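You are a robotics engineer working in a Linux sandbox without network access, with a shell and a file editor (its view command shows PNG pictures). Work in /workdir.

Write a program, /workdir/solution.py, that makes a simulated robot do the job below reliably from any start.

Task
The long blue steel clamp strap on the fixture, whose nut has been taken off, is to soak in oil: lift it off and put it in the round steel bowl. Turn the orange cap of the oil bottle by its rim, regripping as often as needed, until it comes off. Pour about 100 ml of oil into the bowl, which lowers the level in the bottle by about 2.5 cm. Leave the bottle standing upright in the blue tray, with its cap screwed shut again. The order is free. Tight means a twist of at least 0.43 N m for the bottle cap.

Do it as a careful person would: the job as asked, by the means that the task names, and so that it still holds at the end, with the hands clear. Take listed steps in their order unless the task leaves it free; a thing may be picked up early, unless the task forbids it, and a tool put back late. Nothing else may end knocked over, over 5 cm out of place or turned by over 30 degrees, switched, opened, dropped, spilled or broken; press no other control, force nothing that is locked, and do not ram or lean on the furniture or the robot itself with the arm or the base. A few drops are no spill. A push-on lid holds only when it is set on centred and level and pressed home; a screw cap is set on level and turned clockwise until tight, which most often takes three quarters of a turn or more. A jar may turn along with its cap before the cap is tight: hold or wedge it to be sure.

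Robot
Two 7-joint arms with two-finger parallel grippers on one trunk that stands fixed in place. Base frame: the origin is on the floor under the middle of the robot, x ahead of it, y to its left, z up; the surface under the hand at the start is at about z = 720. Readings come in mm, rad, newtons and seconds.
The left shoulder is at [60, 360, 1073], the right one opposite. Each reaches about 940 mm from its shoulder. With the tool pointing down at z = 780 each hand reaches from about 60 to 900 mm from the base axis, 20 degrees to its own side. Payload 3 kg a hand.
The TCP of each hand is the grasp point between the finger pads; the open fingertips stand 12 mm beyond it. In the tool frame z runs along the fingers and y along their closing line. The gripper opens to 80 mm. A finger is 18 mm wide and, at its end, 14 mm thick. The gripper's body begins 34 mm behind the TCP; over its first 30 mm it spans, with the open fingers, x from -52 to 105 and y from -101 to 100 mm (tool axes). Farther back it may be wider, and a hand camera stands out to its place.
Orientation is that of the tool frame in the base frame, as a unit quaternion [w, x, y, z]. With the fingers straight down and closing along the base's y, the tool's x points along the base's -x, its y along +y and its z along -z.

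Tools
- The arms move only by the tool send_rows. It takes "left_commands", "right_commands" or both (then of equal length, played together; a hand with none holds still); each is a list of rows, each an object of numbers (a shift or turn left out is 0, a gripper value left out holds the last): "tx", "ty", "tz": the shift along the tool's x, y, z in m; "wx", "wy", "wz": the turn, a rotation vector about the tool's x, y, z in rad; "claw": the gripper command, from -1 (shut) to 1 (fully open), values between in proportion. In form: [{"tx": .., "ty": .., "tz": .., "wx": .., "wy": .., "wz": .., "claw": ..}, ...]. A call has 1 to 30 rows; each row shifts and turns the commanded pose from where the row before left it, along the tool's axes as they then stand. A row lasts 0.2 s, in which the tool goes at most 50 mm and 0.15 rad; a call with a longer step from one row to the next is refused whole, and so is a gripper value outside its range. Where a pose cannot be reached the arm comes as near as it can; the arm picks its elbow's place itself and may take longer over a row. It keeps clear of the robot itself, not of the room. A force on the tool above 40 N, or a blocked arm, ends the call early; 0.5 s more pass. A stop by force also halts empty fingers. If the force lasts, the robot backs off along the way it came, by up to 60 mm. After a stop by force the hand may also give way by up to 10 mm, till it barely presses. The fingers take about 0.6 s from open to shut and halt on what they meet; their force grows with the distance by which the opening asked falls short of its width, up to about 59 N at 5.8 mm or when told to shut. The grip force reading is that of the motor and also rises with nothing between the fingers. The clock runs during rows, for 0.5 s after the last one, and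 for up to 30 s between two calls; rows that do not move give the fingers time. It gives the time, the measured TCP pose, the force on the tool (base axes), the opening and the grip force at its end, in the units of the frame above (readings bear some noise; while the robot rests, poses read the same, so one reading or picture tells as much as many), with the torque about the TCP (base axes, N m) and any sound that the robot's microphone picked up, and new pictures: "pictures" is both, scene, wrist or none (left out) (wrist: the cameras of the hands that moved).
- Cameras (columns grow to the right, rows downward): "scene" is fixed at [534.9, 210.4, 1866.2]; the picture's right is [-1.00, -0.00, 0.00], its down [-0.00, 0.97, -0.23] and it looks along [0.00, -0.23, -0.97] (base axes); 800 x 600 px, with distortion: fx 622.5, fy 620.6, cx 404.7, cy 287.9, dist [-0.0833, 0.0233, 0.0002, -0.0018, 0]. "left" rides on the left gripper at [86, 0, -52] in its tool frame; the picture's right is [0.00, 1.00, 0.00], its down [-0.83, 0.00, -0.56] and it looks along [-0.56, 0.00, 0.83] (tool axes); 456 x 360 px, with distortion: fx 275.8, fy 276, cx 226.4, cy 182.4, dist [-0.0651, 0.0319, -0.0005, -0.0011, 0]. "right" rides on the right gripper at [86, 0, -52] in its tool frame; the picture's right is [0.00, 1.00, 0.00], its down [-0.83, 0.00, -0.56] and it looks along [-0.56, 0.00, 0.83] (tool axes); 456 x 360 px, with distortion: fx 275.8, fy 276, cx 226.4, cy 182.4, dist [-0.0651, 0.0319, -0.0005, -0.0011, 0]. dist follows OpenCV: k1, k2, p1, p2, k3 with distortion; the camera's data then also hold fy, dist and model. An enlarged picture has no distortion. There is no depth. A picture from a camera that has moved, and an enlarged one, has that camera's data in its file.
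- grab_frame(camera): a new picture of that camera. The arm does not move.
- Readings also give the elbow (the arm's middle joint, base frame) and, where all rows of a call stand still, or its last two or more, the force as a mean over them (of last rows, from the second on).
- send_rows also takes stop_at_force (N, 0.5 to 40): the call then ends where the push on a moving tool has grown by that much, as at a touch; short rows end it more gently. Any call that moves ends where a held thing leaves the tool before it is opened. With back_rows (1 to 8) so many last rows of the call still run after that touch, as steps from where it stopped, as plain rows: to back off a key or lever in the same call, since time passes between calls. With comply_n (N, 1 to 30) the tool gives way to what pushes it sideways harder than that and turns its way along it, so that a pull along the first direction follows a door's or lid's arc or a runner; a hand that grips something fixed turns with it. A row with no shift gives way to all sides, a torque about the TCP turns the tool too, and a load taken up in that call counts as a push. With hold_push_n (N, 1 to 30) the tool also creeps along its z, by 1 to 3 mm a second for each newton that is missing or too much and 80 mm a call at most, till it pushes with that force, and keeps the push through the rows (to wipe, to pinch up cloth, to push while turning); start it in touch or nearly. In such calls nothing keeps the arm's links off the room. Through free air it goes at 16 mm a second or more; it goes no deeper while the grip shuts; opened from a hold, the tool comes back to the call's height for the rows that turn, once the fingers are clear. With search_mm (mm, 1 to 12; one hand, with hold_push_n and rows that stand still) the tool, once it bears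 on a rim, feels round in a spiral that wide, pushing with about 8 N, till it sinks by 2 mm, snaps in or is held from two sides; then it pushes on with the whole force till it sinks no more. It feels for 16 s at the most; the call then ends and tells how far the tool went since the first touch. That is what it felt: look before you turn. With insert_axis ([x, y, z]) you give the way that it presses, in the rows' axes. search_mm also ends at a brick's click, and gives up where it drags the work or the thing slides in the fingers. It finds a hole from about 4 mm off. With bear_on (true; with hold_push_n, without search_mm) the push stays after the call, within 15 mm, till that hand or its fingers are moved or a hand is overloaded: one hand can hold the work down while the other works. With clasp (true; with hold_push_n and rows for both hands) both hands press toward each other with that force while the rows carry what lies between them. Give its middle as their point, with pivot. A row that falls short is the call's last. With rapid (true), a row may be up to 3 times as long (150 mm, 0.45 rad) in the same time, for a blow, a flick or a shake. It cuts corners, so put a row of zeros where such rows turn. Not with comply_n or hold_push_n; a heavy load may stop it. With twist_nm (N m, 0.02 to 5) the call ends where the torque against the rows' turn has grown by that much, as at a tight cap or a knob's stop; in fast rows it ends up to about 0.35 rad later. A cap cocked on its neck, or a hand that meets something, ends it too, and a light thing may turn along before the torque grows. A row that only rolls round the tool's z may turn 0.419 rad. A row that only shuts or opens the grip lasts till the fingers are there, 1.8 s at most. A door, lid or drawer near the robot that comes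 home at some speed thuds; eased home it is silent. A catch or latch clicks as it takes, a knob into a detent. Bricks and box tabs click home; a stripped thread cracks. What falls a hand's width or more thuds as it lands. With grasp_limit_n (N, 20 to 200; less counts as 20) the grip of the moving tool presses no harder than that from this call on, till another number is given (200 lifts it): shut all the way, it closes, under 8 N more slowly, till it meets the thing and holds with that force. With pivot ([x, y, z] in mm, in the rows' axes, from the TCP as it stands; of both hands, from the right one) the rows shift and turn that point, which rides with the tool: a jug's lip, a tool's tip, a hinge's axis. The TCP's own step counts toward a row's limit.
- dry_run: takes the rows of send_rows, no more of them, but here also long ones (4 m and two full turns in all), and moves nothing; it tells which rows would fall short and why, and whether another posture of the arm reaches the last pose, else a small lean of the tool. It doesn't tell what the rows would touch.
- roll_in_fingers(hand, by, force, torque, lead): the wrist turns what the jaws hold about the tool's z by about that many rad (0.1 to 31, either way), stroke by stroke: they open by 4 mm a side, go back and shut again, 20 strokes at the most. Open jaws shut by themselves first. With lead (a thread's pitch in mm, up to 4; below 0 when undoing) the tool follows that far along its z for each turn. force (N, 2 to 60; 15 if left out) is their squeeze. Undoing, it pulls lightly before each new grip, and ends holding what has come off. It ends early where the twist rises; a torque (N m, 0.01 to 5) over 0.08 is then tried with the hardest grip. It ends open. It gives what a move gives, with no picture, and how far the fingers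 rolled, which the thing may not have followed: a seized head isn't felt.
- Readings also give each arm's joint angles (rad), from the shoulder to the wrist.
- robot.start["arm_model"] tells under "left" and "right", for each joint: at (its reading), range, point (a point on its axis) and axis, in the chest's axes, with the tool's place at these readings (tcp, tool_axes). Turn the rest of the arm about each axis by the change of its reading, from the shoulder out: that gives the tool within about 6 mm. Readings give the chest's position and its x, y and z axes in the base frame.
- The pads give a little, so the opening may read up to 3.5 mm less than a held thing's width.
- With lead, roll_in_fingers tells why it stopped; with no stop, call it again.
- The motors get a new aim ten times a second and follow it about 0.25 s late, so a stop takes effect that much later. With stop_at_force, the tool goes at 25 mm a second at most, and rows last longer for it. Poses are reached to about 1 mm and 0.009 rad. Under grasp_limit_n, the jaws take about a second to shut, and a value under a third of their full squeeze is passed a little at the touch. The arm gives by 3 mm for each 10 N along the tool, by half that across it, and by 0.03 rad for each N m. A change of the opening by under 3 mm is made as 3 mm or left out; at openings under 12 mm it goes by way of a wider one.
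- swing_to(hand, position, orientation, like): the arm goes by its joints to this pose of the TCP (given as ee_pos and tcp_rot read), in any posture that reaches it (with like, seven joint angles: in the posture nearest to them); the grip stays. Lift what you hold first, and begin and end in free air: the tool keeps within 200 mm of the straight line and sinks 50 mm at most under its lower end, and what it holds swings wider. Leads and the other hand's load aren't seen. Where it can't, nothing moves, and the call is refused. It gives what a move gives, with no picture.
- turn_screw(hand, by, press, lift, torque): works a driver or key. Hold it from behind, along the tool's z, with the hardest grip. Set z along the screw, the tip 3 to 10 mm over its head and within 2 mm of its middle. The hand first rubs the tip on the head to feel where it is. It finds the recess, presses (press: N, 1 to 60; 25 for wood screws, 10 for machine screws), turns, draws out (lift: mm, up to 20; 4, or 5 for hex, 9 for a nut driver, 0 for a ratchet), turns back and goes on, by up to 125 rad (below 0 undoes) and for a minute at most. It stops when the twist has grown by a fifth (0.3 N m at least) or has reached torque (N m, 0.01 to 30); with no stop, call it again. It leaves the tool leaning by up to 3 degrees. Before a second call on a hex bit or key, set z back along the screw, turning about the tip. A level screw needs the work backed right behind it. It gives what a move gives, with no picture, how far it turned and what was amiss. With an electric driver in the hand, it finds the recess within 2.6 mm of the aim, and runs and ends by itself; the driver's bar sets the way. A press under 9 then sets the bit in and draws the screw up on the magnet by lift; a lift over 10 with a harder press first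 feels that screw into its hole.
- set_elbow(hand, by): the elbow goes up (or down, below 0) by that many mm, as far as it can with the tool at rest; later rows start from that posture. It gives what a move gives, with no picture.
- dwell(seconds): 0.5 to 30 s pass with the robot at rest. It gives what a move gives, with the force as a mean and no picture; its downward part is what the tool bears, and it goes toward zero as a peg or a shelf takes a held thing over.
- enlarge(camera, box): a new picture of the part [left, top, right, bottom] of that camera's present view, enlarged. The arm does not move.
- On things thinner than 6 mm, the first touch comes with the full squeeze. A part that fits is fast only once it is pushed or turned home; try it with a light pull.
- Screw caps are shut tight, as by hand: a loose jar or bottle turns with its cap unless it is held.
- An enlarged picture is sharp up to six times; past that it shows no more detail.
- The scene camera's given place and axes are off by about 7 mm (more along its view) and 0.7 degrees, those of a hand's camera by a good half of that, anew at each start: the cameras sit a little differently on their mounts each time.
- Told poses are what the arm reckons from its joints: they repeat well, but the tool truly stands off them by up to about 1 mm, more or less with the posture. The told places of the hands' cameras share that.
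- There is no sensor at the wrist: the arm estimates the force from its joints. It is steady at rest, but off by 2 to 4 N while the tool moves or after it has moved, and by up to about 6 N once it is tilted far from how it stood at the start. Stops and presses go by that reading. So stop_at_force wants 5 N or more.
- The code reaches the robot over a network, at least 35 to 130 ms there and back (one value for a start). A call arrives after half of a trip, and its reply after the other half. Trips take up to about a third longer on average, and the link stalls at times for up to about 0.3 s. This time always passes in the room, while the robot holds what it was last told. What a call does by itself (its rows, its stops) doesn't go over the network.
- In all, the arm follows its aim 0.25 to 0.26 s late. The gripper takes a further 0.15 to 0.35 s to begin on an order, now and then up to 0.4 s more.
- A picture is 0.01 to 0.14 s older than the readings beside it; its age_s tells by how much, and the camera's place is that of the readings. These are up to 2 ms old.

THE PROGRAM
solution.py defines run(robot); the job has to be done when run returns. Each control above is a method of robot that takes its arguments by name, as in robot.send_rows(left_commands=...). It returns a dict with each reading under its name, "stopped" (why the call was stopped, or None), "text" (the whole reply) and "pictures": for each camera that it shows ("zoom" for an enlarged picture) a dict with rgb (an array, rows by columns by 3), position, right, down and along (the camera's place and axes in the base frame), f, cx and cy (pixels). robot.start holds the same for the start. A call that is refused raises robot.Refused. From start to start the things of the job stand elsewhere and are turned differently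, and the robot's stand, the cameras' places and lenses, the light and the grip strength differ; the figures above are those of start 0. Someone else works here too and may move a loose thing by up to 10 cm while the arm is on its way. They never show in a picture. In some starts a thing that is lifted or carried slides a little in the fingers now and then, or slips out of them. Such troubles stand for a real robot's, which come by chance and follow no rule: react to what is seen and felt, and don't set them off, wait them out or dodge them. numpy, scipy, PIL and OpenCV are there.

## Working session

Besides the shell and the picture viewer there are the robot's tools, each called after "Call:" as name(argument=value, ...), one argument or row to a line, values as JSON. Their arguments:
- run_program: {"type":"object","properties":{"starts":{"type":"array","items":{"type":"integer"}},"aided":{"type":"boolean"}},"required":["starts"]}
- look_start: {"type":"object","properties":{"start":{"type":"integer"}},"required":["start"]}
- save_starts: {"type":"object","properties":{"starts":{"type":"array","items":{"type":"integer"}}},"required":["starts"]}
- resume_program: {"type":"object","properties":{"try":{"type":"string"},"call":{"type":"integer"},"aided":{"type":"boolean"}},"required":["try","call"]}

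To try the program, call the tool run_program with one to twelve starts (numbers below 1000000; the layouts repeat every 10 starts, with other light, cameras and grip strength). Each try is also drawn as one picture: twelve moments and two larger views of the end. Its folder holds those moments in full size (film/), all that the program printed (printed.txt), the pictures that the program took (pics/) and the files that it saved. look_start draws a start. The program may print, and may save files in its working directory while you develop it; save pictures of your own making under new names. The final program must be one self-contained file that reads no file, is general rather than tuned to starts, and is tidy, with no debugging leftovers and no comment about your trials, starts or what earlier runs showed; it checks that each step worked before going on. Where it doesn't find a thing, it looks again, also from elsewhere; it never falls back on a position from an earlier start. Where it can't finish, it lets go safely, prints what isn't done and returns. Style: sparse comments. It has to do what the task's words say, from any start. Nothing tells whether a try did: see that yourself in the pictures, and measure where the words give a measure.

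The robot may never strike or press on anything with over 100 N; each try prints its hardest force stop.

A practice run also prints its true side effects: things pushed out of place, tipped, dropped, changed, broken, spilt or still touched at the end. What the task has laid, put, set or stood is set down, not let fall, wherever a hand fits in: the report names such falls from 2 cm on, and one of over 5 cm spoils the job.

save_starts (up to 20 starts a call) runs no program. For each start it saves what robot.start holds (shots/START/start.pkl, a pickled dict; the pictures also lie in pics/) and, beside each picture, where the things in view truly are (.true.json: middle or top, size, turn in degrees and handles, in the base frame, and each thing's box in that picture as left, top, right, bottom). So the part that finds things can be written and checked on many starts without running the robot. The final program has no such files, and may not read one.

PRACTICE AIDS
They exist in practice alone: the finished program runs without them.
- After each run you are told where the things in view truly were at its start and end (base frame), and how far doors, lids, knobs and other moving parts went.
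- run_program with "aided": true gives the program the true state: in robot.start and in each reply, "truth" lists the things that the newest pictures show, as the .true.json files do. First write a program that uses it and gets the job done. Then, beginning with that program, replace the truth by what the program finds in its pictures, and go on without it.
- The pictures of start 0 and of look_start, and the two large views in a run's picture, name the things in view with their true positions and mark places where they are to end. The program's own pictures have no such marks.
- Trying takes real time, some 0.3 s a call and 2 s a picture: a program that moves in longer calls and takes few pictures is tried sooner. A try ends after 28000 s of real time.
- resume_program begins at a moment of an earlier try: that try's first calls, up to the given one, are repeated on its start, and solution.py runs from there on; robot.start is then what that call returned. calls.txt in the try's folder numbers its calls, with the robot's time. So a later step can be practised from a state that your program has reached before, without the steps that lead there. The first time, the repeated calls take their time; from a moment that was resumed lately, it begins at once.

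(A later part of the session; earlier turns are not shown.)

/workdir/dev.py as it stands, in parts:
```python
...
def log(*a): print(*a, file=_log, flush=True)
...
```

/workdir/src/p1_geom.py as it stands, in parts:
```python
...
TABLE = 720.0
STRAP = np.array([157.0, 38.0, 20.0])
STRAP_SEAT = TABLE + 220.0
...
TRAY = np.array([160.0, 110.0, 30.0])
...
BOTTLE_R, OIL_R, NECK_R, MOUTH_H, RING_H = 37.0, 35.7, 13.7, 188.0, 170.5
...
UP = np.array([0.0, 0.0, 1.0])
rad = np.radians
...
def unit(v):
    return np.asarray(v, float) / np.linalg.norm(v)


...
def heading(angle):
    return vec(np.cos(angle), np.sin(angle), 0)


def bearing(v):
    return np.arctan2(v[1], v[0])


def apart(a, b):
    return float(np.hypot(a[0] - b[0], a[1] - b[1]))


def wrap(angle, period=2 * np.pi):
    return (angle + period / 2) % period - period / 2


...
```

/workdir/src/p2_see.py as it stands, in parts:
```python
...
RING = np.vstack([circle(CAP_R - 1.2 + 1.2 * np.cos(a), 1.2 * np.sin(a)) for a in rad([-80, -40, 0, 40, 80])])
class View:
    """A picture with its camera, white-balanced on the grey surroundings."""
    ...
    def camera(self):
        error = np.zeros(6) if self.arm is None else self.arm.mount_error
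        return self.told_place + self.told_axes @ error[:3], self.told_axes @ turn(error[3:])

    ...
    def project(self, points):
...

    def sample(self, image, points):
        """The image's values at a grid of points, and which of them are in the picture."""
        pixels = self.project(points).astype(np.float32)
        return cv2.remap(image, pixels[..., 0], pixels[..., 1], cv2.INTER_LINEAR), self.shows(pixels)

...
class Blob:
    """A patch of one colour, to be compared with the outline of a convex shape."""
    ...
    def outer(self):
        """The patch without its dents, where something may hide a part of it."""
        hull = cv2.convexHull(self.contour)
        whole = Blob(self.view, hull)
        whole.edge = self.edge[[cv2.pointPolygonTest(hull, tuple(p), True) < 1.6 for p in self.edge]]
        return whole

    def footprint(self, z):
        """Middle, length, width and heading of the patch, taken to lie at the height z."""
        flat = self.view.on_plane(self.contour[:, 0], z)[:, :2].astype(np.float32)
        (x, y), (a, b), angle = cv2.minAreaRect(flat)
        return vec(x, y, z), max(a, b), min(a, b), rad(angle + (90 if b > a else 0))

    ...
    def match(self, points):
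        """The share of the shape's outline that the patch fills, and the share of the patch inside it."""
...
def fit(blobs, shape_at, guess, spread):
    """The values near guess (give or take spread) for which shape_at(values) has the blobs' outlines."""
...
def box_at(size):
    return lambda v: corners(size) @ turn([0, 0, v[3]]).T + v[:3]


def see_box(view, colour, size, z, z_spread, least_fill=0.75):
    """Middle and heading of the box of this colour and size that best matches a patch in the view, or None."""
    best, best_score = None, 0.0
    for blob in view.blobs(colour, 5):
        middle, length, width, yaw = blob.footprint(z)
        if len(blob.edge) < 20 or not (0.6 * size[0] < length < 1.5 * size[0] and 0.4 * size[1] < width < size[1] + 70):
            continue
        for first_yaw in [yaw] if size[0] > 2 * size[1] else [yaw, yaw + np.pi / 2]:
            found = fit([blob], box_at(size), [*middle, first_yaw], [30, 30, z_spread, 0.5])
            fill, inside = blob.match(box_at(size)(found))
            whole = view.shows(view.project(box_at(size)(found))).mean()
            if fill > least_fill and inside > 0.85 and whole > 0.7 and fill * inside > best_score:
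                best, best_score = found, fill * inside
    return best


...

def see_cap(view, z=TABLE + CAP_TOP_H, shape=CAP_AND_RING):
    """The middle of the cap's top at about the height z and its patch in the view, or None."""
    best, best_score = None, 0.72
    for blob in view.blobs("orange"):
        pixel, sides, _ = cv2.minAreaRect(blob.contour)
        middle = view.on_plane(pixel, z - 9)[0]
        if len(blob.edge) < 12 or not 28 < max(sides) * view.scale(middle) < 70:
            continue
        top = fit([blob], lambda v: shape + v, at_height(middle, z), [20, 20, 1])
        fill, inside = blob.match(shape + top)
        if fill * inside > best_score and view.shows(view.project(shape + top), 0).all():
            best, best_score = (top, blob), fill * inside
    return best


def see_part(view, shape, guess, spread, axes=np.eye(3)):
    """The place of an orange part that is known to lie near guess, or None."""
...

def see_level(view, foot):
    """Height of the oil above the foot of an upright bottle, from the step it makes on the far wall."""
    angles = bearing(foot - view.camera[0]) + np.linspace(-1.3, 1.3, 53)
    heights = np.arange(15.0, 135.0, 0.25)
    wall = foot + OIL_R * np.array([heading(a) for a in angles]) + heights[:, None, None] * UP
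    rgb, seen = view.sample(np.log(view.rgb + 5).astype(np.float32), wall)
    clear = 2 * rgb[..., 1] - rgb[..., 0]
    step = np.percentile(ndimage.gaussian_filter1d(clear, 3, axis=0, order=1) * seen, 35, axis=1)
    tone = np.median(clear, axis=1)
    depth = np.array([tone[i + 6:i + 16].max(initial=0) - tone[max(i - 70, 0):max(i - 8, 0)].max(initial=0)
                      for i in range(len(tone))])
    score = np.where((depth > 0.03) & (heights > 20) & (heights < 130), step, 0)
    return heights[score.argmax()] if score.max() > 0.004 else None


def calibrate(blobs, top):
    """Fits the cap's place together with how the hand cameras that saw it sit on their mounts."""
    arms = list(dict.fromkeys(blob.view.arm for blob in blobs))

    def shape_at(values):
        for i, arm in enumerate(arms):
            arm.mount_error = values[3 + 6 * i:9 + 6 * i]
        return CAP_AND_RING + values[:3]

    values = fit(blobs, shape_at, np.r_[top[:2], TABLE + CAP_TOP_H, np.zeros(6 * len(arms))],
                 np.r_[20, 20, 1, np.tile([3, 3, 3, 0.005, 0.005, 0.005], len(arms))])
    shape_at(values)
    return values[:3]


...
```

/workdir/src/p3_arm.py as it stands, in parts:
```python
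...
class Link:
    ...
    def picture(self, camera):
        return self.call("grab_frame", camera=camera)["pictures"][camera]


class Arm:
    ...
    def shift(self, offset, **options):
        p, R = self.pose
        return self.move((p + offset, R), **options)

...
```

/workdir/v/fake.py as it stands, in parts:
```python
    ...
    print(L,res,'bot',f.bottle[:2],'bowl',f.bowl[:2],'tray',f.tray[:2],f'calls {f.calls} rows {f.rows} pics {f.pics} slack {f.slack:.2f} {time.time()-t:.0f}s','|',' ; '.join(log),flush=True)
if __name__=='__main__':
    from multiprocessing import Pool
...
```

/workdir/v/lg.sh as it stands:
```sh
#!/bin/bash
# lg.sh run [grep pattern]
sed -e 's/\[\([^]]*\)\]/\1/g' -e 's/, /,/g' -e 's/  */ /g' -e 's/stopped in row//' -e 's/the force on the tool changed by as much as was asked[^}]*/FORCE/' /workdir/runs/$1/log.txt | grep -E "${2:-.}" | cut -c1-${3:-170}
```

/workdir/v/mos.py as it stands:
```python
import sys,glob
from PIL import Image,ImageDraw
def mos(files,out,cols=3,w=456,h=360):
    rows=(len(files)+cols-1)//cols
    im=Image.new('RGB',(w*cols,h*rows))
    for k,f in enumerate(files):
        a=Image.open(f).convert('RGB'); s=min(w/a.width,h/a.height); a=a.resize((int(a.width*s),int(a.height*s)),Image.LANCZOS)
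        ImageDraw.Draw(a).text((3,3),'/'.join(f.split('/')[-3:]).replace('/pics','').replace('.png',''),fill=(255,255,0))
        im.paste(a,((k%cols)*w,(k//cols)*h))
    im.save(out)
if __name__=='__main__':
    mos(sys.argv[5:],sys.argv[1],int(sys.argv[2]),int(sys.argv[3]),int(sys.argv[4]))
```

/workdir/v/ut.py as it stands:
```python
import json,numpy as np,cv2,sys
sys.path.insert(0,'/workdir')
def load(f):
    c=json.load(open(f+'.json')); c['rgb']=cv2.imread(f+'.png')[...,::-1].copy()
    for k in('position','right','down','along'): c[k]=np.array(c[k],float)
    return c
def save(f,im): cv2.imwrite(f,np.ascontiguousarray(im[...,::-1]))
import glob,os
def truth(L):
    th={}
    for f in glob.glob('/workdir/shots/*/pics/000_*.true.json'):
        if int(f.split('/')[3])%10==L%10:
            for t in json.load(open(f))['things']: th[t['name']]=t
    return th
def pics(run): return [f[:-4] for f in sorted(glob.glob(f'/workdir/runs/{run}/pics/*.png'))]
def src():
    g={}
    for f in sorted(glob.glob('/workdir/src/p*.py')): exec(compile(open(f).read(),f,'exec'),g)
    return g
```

View /tmp/m2.png

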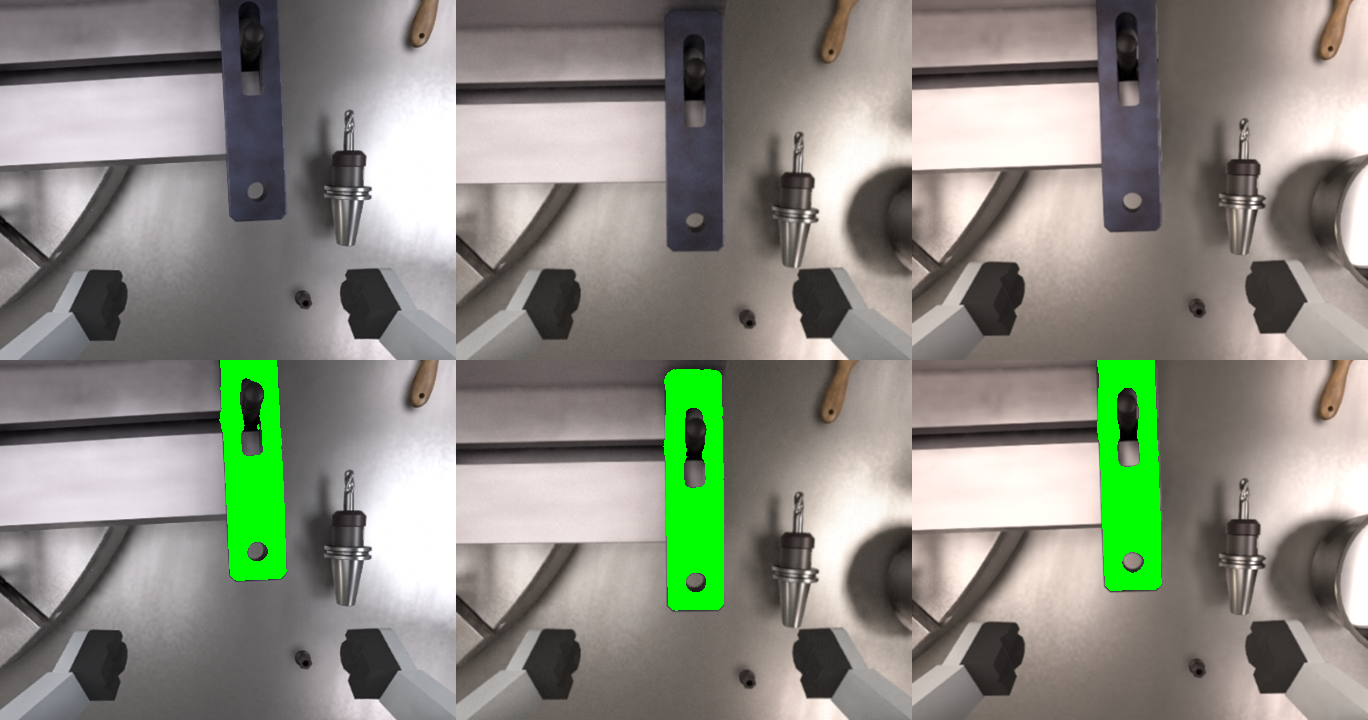

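```bash
cd /workdir; for s in 4 8 9; do v/lg.sh 009_start$s 'see_level|tip [0-9]' | tr '\n' ';'; echo; done; v/lg.sh 009_start7 | tail -22; python3 - <<'E'
import sys; sys.path.insert(0,'v')
from ut import *
r4=[f+'.png' for f in pics('009_start4') if 'right' in f]; r9=[f+'.png' for f in pics('009_start9') if 'right' in f]; r8=[f+'.png' for f in pics('009_start8') if 'right' in f]
import mos; mos.mos([r4[7],r4[8],r4[-1],r9[-1],r8[7],r8[9]],'/tmp/m.png',3)
E
```

```text
 see_level 113.5; tip 1.188,1.42,10.088 foot -97. -2.7 6.2; see_level 113.5; tip 1.188,1.446,12.115 foot -97. -2.3 5.7; see_level 113.0; tip 1.192,1.446,11.999 foot -97. -1.9 6.5; see_level 113.25; tip 1.19,1.446,12.057 foot -97.1 -2.7 6.5; see_level 113.0; tip 1.192,1.446,11.999 foot -96.9 -2.6 6.8; see_level 113.5; tip 1.188,1.446,12.115 foot -97.2 -1.9 6.2; see_level 113.25; tip 1.19,1.446,12.057 foot -97. -2.5 6.4; see_level 113.5; tip 1.188,1.446,12.115 foot -96.8 -1.4 6.4;
 see_level 73.5; tip 1.39,1.559,10.088 foot -98.1 -1.8 7. ; see_level 53.0; tip 1.46,1.587,2.848 foot -98.1 -2.2 7. ; see_level 114.5; tip 1.177,1.587,12.615 foot -97.9 -0.5 6.7; see_level 43.25;
 see_level 73.0; tip 1.392,1.56,10.088 foot -98.5 1.9 6. ; see_level None;
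 see_strap 838.9 19.3 950. -78.3
27 43 soak_strap>lift_strap>go send l 819.9,107.1,1045.0 o 80.1 F 0,0,-2 
28 soak_strap>lift_strap PIC left
 see_strap 839.1 19.3 950.5 -78.3
29 44 soak_strap>lift_strap send l 829.3,67.4,993.5 o 80.1 F 0,3,0 
30 48 soak_strap>lift_strap send l 833.9,41.6,959.3 o 80.1 F 0,3,0 
31 49 soak_strap>lift_strap send l 834.9,40.5,958.4 o 80.1 F 0,3,0 
32 50 soak_strap>lift_strap send l 834.9,40.5,958.3 o 37.8 F 2,3,0 
33 54 soak_strap>lift_strap send l 834.9,41.3,1015.2 o 37.8 F 2,2,-11 
 TRUE strap 839,21,1007 -79.0 0
34 56 soak_strap>lift_strap send l 776.6,28.8,1033.0 o 37.8 F 1,1,-10 
 TRUE strap 780,8,1025 -79.0 0
35 66 soak_strap>lower_strap>go send l 394.0,253.0,920.1 o 37.8 F 2,2,-6 
 TRUE strap 380,253,903 -180.0 29
36 soak_strap>lower_strap PIC left
 see_bowl 379. 254. 801.
37 68 soak_strap>lower_strap send l 391.5,253.9,874.3 o 37.8 F 2,0,-8 
 TRUE strap 377,254,857 180.0 29
38 73 soak_strap>lower_strap send l 391.0,254.7,787.9 o 37.8 F 1,2,-7 {'stopped': " 24 (left hand): FORCE}
 TRUE strap 377,255,771 180.0 29
39 75 soak_strap>lower_strap send l 394.0,253.1,785.4 o 37.8 F 0,1,-8 {'stopped': ' 6 (left hand): the force on the tool passed its limit at 40 N (the readings are from a
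 TRUE strap 379,253,769 179.0 27
```

View /tmp/m.png

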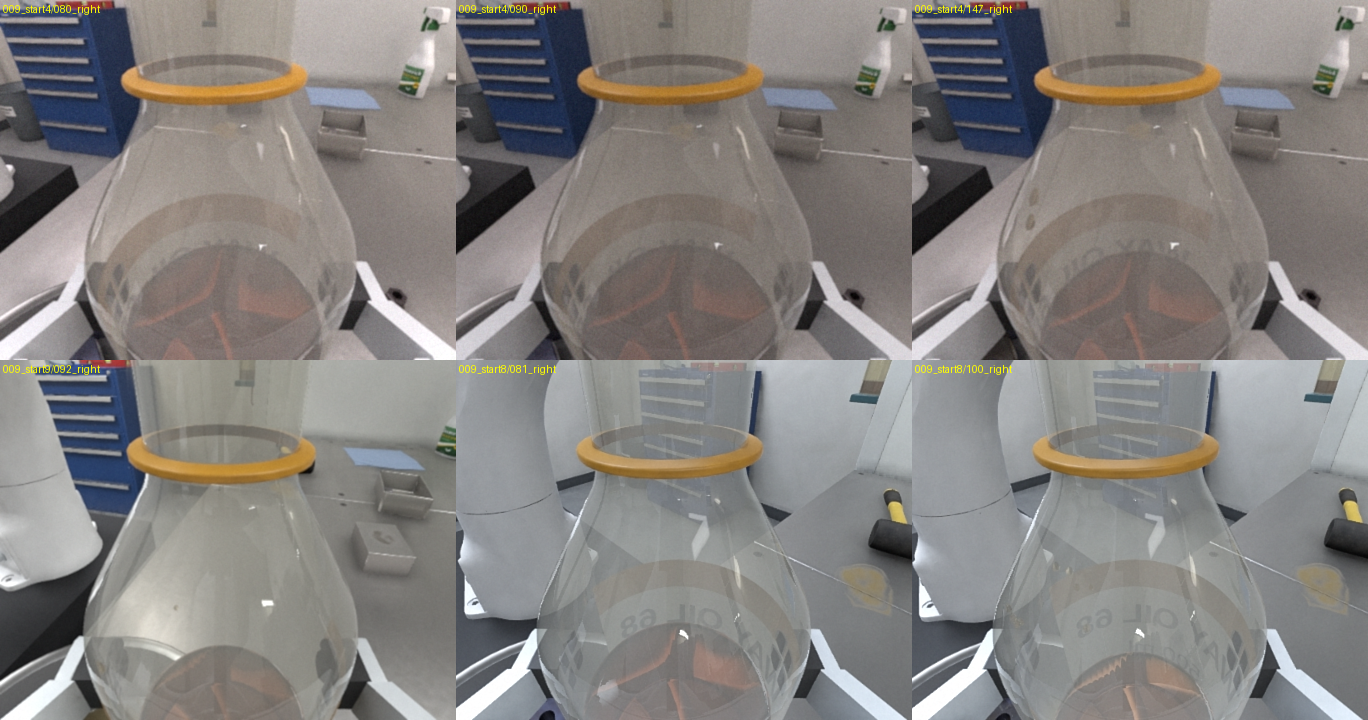

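```bash
cd /workdir; cat > v/t_level.py <<'E'
import sys,re; sys.path.insert(0,'v')
from ut import *
g=src(); globals().update(g)
class A: mount_error=np.zeros(6)
def cases(runs):
    for run in runs:
        L=open(f'runs/{run}/log.txt').read().split('\n')
        for i,l in enumerate(L):
            if 'see_level' in l:
                j=max(k for k in range(i) if ' PIC right' in L[k]); n=int(L[j].split()[0])
                v=View(load(f'runs/{run}/pics/{n:03d}_right'),A); place,ax=v.camera
                fw=unit(ax[:,2]*[1,1,0]); guess=place+58*fw-13.5*UP
                ring=see_part(v,RING,guess,[3,3,10])
                yield run,n,v,(guess if ring is None else ring)-RING_H*UP,l.split()[-1]
if __name__=='__main__':
  ims=[]
  for run,n,v,foot,old in cases(sys.argv[1:]):
    if run=='009_start4' and 92<n<140: continue
    ang=bearing(foot-v.camera[0])+np.linspace(-1.5,1.5,61); hs=np.arange(15,135,.5)
    wall=foot+OIL_R*np.array([heading(a) for a in ang])+hs[:,None,None]*UP
    im,seen=v.sample(v.rgb.astype(np.float32),wall)
    L=np.log(im+5); pl=np.full((len(hs),45,3),255,np.uint8)
    gr=np.median(L[:,8:-8,1],1); red=np.median(L[:,8:-8,0]-L[:,8:-8,1],1); bl=np.median(L[:,8:-8,2]-L[:,8:-8,1],1)
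    for f,c in((32+(gr-gr[-40:].mean())*50,(0,140,0)),(8+red*100,(255,0,0)),(20+bl*100,(0,0,255))): pl[np.arange(len(hs)),np.clip(f,0,44).astype(int)]=c
    t=np.hstack([np.clip((im-50)*2.2,0,255).astype(np.uint8),pl])[::-1].copy(); new=see_level(v,foot)
    if new: t[int((135-new)*2),:8]=[255,255,0]
    t=cv2.resize(t,None,fx=1.6,fy=1.6,interpolation=cv2.INTER_NEAREST); cv2.putText(t,f'{run[9:]}/{n} {new}',(2,12),0,.4,(255,0,255)); ims.append(t)
  while len(ims)%8: ims.append(ims[0]*0)
  save('/tmp/m.png',np.vstack([np.hstack(ims[i:i+8]) for i in range(0,len(ims),8)]))
E
python3 v/t_level.py 008_start0 009_start4 009_start8 009_start9
```

```text
Traceback (most recent call last):
  File "/workdir/v/t_level.py", line 17, in <module>
    for run,n,v,foot,old in cases(sys.argv[1:]):
                            ~~~~~^^^^^^^^^^^^^^
  File "/workdir/v/t_level.py", line 11, in cases
    v=View(load(f'runs/{run}/pics/{n:03d}_right'),A); place,ax=v.camera
           ~~~~^^^^^^^^^^^^^^^^^^^^^^^^^^^^^^^^^^
  File "/workdir/v/ut.py", line 4, in load
    c=json.load(open(f+'.json')); c['rgb']=cv2.imread(f+'.png')[...,::-1].copy()
                ~~~~^^^^^^^^^^^
FileNotFoundError: [Errno 2] No such file or directory: 'runs/008_start0/pics/064_right.json'
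```

```bash
cd /workdir; ls runs/008_start0/pics | grep png | tr '\n' ' '; grep -n PIC runs/008_start0/log.txt | awk '{print $1,$NF}' | cut -d: -f2 | tr '\n' ' '; grep -n grab runs/008_start0/calls.txt | head -3
```

```text
000_left.png 000_right.png 000_scene.png 004_scene.png 006_right.png 009_right.png 011_right.png 015_left.png 018_left.png 020_left.png 023_left.png 025_left.png 028_left.png 040_left.png 049_left.png 054_right.png 056_right.png 064_left.png 071_left.png 075_left.png 078_right.png 082_right.png 084_left.png 093_right.png 095_left.png 103_right.png 105_right.png 112_left.png 119_left.png 125_left.png 3 scene 5 right 7 right 9 right 12 left 14 left 16 left 18 left 20 left 22 left 31 left 38 left 41 right 43 right 49 left 55 left 58 left 61 right 64 right 66 left 72 right 74 left 80 right 82 right 88 left 94 left 99 left 3:3 5.5 s grab_frame
5:5 9.4 s grab_frame
7:7 12.2 s grab_frame
```

```bash
cd /workdir; cat >> v/ut.py <<'E'
def logged(run):
    """(call number, where, camera, file, following log lines) for each picture of a dev run"""
    L=open(f'/workdir/runs/{run}/log.txt').read().split('\n'); fs=[f for f in pics(run) if '/000_' not in f]; out=[]
    for i,l in enumerate(L):
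        if ' PIC ' in l:
            w=l.split(); j=i+1
            while j<len(L) and L[j].startswith(' '): j+=1
            out.append((int(w[0]),w[1],w[-1],fs[len(out)] if len(out)<len(fs) else None,L[i+1:j]))
    return out
E
python3 - <<'E'
p='/workdir/v/t_level.py'; s=open(p).read()
a=s.index("        L=open("); b=s.index("if __name__")
s=s[:a]+'''        for n,where,cam,f,lines in logged(run):
            l=[x for x in lines if 'see_level' in x]
            if l:
                v=View(load(f),A); place,ax=v.camera
                fw=unit(ax[:,2]*[1,1,0]); guess=place+58*fw-13.5*UP
                ring=see_part(v,RING,guess,[3,3,10])
                yield run,n,v,(guess if ring is None else ring)-RING_H*UP,l[0].split()[-1]
'''+s[b:].replace("92<n<140","75<n<110")
open(p,'w').write(s)
E
python3 v/t_level.py 008_start0 009_start4 009_start8 009_start9
```

```text
(no output)
```

View /tmp/m.png

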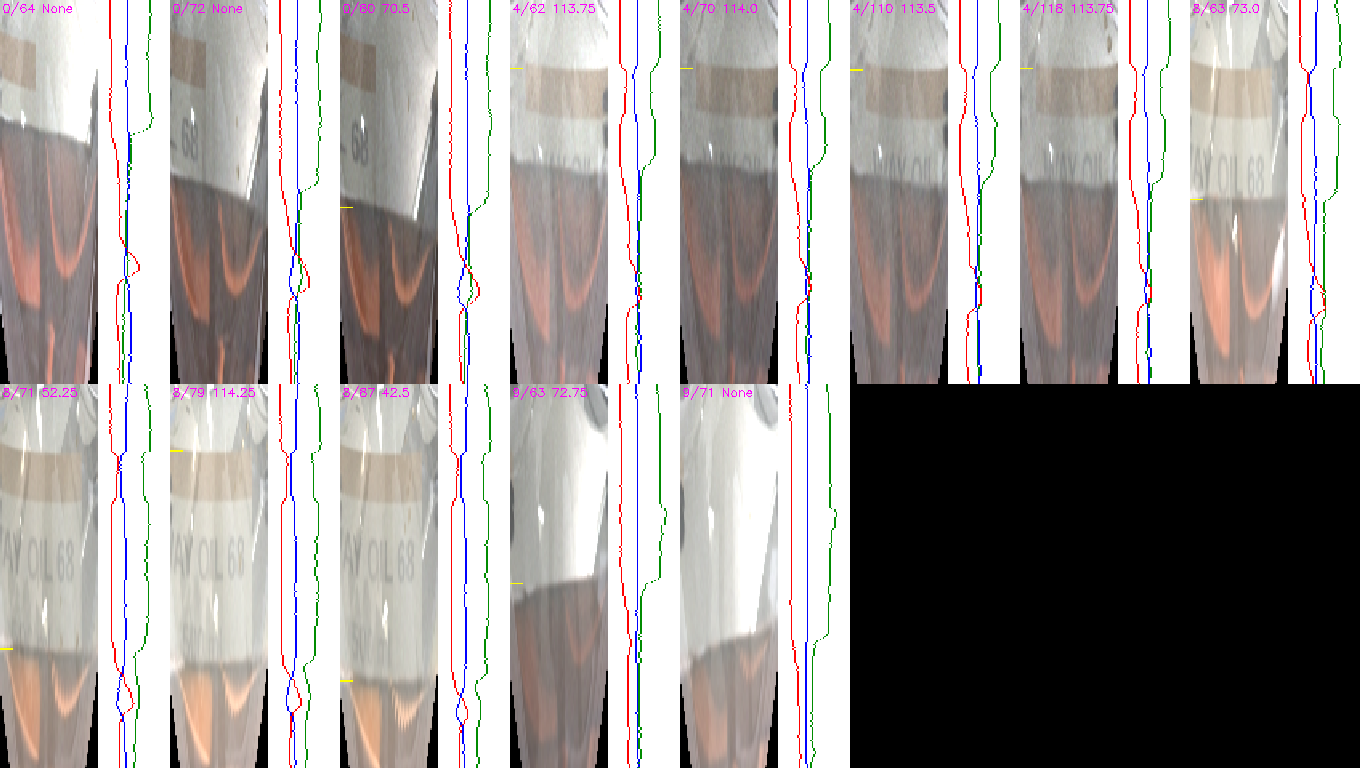

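```bash
cd /workdir; for s in 4 8 9; do v/lg.sh 009_start$s | grep -A1 'lower_strap send' | tail -10 | cut -c1-90| sed 's/soak_strap>lower_strap//' | tr '\n' ';'; echo; done; python3 - <<'E'
p='/workdir/src/p2_see.py'; s=open(p).read()
a=s.index('def see_level('); b=s.index('def calibrate(')
s=s[:a]+'''def see_level(view, foot):
    """Height of the oil above the foot of an upright bottle, from the step that it makes on the far wall."""
    pitch, sides = 0.25, np.linspace(-1.1, 1.1, 45)
    heights = np.arange(0.0, 140.0, pitch)
    rim = foot + OIL_R * np.array([heading(bearing(foot - view.camera[0]) + side) for side in sides])
    green = np.log(view.rgb[..., 1] + 5).astype(np.float32)

    def band(wall, low, high):
        mean = ndimage.uniform_filter1d(wall, int((high - low) / pitch), axis=0)
        return ndimage.shift(mean, (-(low + high) / 2 / pitch, 0), order=1, mode="nearest")

    best, best_score = None, 0.06
    for slant in np.arange(-9.0, 9.1, 1.5):
        wall, _ = view.sample(green, rim + (heights[:, None] + slant * np.sin(sides))[..., None] * UP)
        steps = band(wall, 0.5, 3) - np.maximum(band(wall, -3, -0.5), band(wall, -24, -12))
        score = np.clip(steps, -0.1, 0.4).mean(1) * (heights > 25) * (heights < 130)
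        if score.max() > best_score:
            edge = np.clip(band(wall, 0, 1.5) - band(wall, -1.5, 0), 0, 0.3)[:, 12:-12].mean(1)
            edge = edge * (abs(heights - heights[score.argmax()]) < 3)
            weights = np.maximum(edge - 0.6 * edge.max(), 0) + 1e-12
            best, best_score = float(weights @ heights / weights.sum()), score.max()
    return best


'''+s[b:]
a=s.index('def see_box('); b=s.index('def see_cap(')
s=s[:a]+'''def see_box(blobs, size, z):
    """Middle and heading of the box of this size, its middle at the height z, that best matches a patch, or None."""
    best, best_score = None, 0.7
    for blob in blobs:
        blob = blob.outer()
        middle, length, width, yaw = blob.footprint(z)
        if len(blob.edge) < 15 or not (0.6 * size[0] < length < 1.5 * size[0] and 0.4 * size[1] < width < size[1] + 70):
            continue
        for first_yaw in [yaw] if size[0] > 2 * size[1] else [yaw, yaw + np.pi / 2]:
            found = fit([blob], box_at(size), [*middle, first_yaw], [30, 30, 1, 0.5])
            points = box_at(size)(found)
            fill, inside = blob.match(points)
            if inside > 0.8 and fill * inside > best_score and blob.view.share_shown(points) > 0.8:
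                best, best_score = found, fill * inside
    return best


def see_strap(view):
    """Middle of the strap on its seat and the heading of its slotted end, or None."""
    found = see_box(view.blobs("violet", 5), STRAP, STRAP_SEAT + STRAP[2] / 2)
    return None if found is None else np.r_[found[:3], wrap(found[3] + np.pi / 2, np.pi) - np.pi / 2]


def see_tray(view, near=None):
    """Middle and heading of the tray, or None; near a given place it may show in several parts."""
    z, blobs = TABLE + TRAY[2] / 2, view.blobs("blue", 5)
    parts = [blob.contour for blob in blobs if near is not None and apart(blob.footprint(z)[0], near) < 200]
    return see_box(blobs + ([Blob(view, np.vstack(parts))] if len(parts) > 1 else []), TRAY, z)


'''+s[b:]
s=s.replace('''    def sample(self, image''','''    def share_shown(self, points):
        """How much of the outline of the points lies in the picture."""
        hull = cv2.convexHull(self.project(points).astype(np.float32))
        frame = np.float32([[0, 0], [1, 0], [1, 1], [0, 1]] * np.array(self.size[::-1]))
        return cv2.intersectConvexConvex(hull, frame)[0] / max(cv2.contourArea(hull), 1.0)

    def sample(self, image''')
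open(p,'w').write(s)
E
cat > v/t_box.py <<'E'
import sys,time; sys.path.insert(0,'v')
from ut import *
g=src(); globals().update(g)
class A: mount_error=np.zeros(6)
for run in sys.argv[1:]:
    s=int(run.split('start')[1]); th=truth(s); S=np.array(th['long stop strap']['centre'])
    if S[0]>1000: S=S-[239,44,0]
    T=np.array(th['nut tray']['top']); a=[];b=[]
    for f in pics(run)[2:18]:
        v=View(load(f),None if 'scene' in f else A); c=see_strap(v); t=see_tray(v)
        k=f.split('_')[-1][0]
        sh=v.share_shown(box_at(STRAP)(np.r_[S,rad(-79)])); th_=v.share_shown(box_at(TRAY)(np.r_[T,rad(th['nut tray']['yaw'])]))
        if c is not None or sh>.8: a.append(k+('-' if c is None else '%.0f/%.0f'%(apart(c,S),np.degrees(c[3])+79)))
        if t is not None or th_>.8: b.append(k+('-' if t is None else '%.0f/%.0f'%(apart(t,T),wrap(np.degrees(t[3])-th['nut tray']['yaw'],180))))
    print(run,'S',*a,' T',*b)
E
python3 v/t_box.py $(cd runs; ls -d 006* 009*); sed -i 's/new=see_level(v,foot)/new=see_level(v,foot); print(run[9:],n,old,new and round(new,1),end="; ")/' v/t_level.py;  python3 v/t_level.py 008_start0 009_start4 009_start8 009_start9
```

```text
30 63  send l 465.7,157.9,877.9 o 38.0 F 0,0,-7 ; TRUE strap 456,167,859 140.0 32;31 68  send l 466.0,158.9,793.5 o 38.0 F -2,0,-7 {'stopped': " 24 (l; TRUE strap 456,168,774 140.0 32;32 72  send l 470.8,153.1,772.0 o 38.0 F 1,-2,3 ; TRUE strap 458,164,757 140.0 18;33 74  send l 469.9,153.5,771.9 o 61.8 F 0,0,1 ; TRUE strap 458,164,734 141.0 0;34 76  send l 466.7,156.0,939.5 o 61.8 F 0,-1,0 ;35 78 soak_strap>look_at>go send l 498.4,146.3,1010.6 o 61.8 F 0,1,-1 ;
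31 65  send l 320.4,264.8,871.1 o 38.0 F -1,0,-7 ; TRUE strap 301,272,860 160.0 6;32 70  send l 320.3,265.2,782.4 o 38.0 F 0,-1,-6 ; TRUE strap 301,272,771 160.0 6;33 72  send l 316.9,266.0,777.6 o 38.0 F 0,0,-7 ; TRUE strap 300,272,762 160.0 19;34 73  send l 316.7,266.1,776.7 o 61.9 F 0,0,0 ; TRUE strap 303,271,734 161.0 0;35 75  send l 315.6,266.7,947.2 o 61.9 F 0,0,0 ;36 77 soak_strap>look_at>go send l 346.9,255.4,1010.6 o 61.9 F 0,-1,0 ;
31 64  send l 338.0,102.2,865.7 o 37.8 F 3,1,-9 ; TRUE strap 323,108,849 160.0 23;32 69  send l 338.2,102.1,781.0 o 37.8 F 0,0,-8 {'stopped': " 24 (le; TRUE strap 323,108,764 160.0 23;33 72  send l 334.5,103.9,775.1 o 37.9 F 2,-3,2 ; TRUE strap 318,110,759 160.0 19;34 73  send l 334.4,103.9,775.5 o 61.7 F 0,-1,-1 ; TRUE strap 319,110,734 160.0 0;35 76  send l 329.4,106.0,942.2 o 61.7 F 1,0,-1 ;36 78 soak_strap>look_at>go send l 350.7,78.8,1010.5 o 61.7 F 0,1,0 ;
006_start0 S s11/-0 l5/-0 l1/-0 l2/1 s12/-0  T s9/-1 r6/0 l4/-0 l6/-1 l4/-0 r4/-0 r6/0 s9/-1
006_start1 S s18/-2 l2/-0 l2/-0 l1/-0 s18/-2  T s8/1 r7/0 l4/0 l1/1 l- r5/0 r3/0 s-
006_start2 S s12/-2 l9/-2 l7/-1 l7/-1 s12/-2  T s- r5/0 l8/-1 l7/-0 r- r3/0 s-
006_start3 S s28/-1 l8/-0 l4/-0 l3/0 s28/-1  T s22/-0 r6/0 l13/1 l16/1 r12/-1 r3/0 s22/-1
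006_start4 S s5/-2 l7/-1 l7/-1 l6/-0 s5/-1  T s10/-0 r3/-0 l7/-0 l10/-1 r3/-0 s10/-0
006_start5 S s16/-0 l4/-1 l3/-0 l5/-0 s16/-1  T s17/-1 r4/-0 l4/-1 l3/-1 r3/-0 r3/-0 s17/-1
006_start6 S s12/-2 l5/-0 l5/-1 l4/-0 s-  T s22/-0 r5/0 l3/0 l8/0 r2/1 r2/0 s22/-0
006_start7 S s9/-1 l6/0 l5/0 l4/1 s9/-1  T s- r3/-1 l3/-0 l7/-1 r5/-1 r1/-0 s18/-0
006_start8 S s21/-1 l9/-1 l8/-1 l7/-0 s21/-1  T s22/0 r4/-1 l3/-0 l7/-0 r5/-0 r2/0 s22/1
006_start9 S s9/-1 l7/-1 l5/-0 l4/-0 s9/-1  T s- r5/0 l7/1 l5/1 r7/0 r3/-0 s-
009_start1 S s18/-2 s18/-2 l3/0 s18/-2 l3/0 s18/-2 l3/0 s18/-2 l3/0  T s8/1 s8/1 r7/0 l4/0 l1/1 l2/1 s8/1 s8/1 s8/1
009_start2 S s12/-2 s12/-2  T s- s17/-1 l- r5/0 l9/0 r6/0 r680/-65 r4/0 r4/0
009_start3 S s28/-1 s28/-1 r932/-2  T s22/-0 s22/-0 r2/-1 r5/0 r6/0 r7/0
009_start4 S s5/-2 s5/-2 l5/0  T s10/-0 s10/-0 l-
009_start5 S s16/-0 s16/-0  T s17/-1 s17/-1 r3/-0 r3/-0 r2/-0 r3/-0
009_start6 S s12/-2 s12/-2 r950/-6  T s22/-0 s22/-0 r6/0 r3/1
009_start7 S s9/-1 s9/-1 l3/1 s9/-1 l3/1 s9/-1 l3/1 l3/1  T s- s18/-1 r4/-0 l4/-0 l8/-0 s18/-1 s18/-1
009_start8 S s21/-1 s22/-1 l6/-0 l6/-0  T s22/0 s22/0 r6/-0 l1/-0 l7/-0 l-
009_start9 S s9/-1 s9/-1 l5/0 l4/0  T s- s11/1 r7/0 l7/1 l5/1 l-
0 64 86.5 93.9; 0 72 68.0 76.0; 0 80 61.5 69.1; 4 62 113.5 82.9; 4 70 113.5 83.3; 4 110 113.25 78.6; 4 118 113.5 78.1; 8 63 73.5 72.9; 8 71 53.0 51.8; 8 79 114.5 48.0; 8 87 43.25 42.5; 9 63 73.0 72.7; 9 71 None 54.9; 
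```

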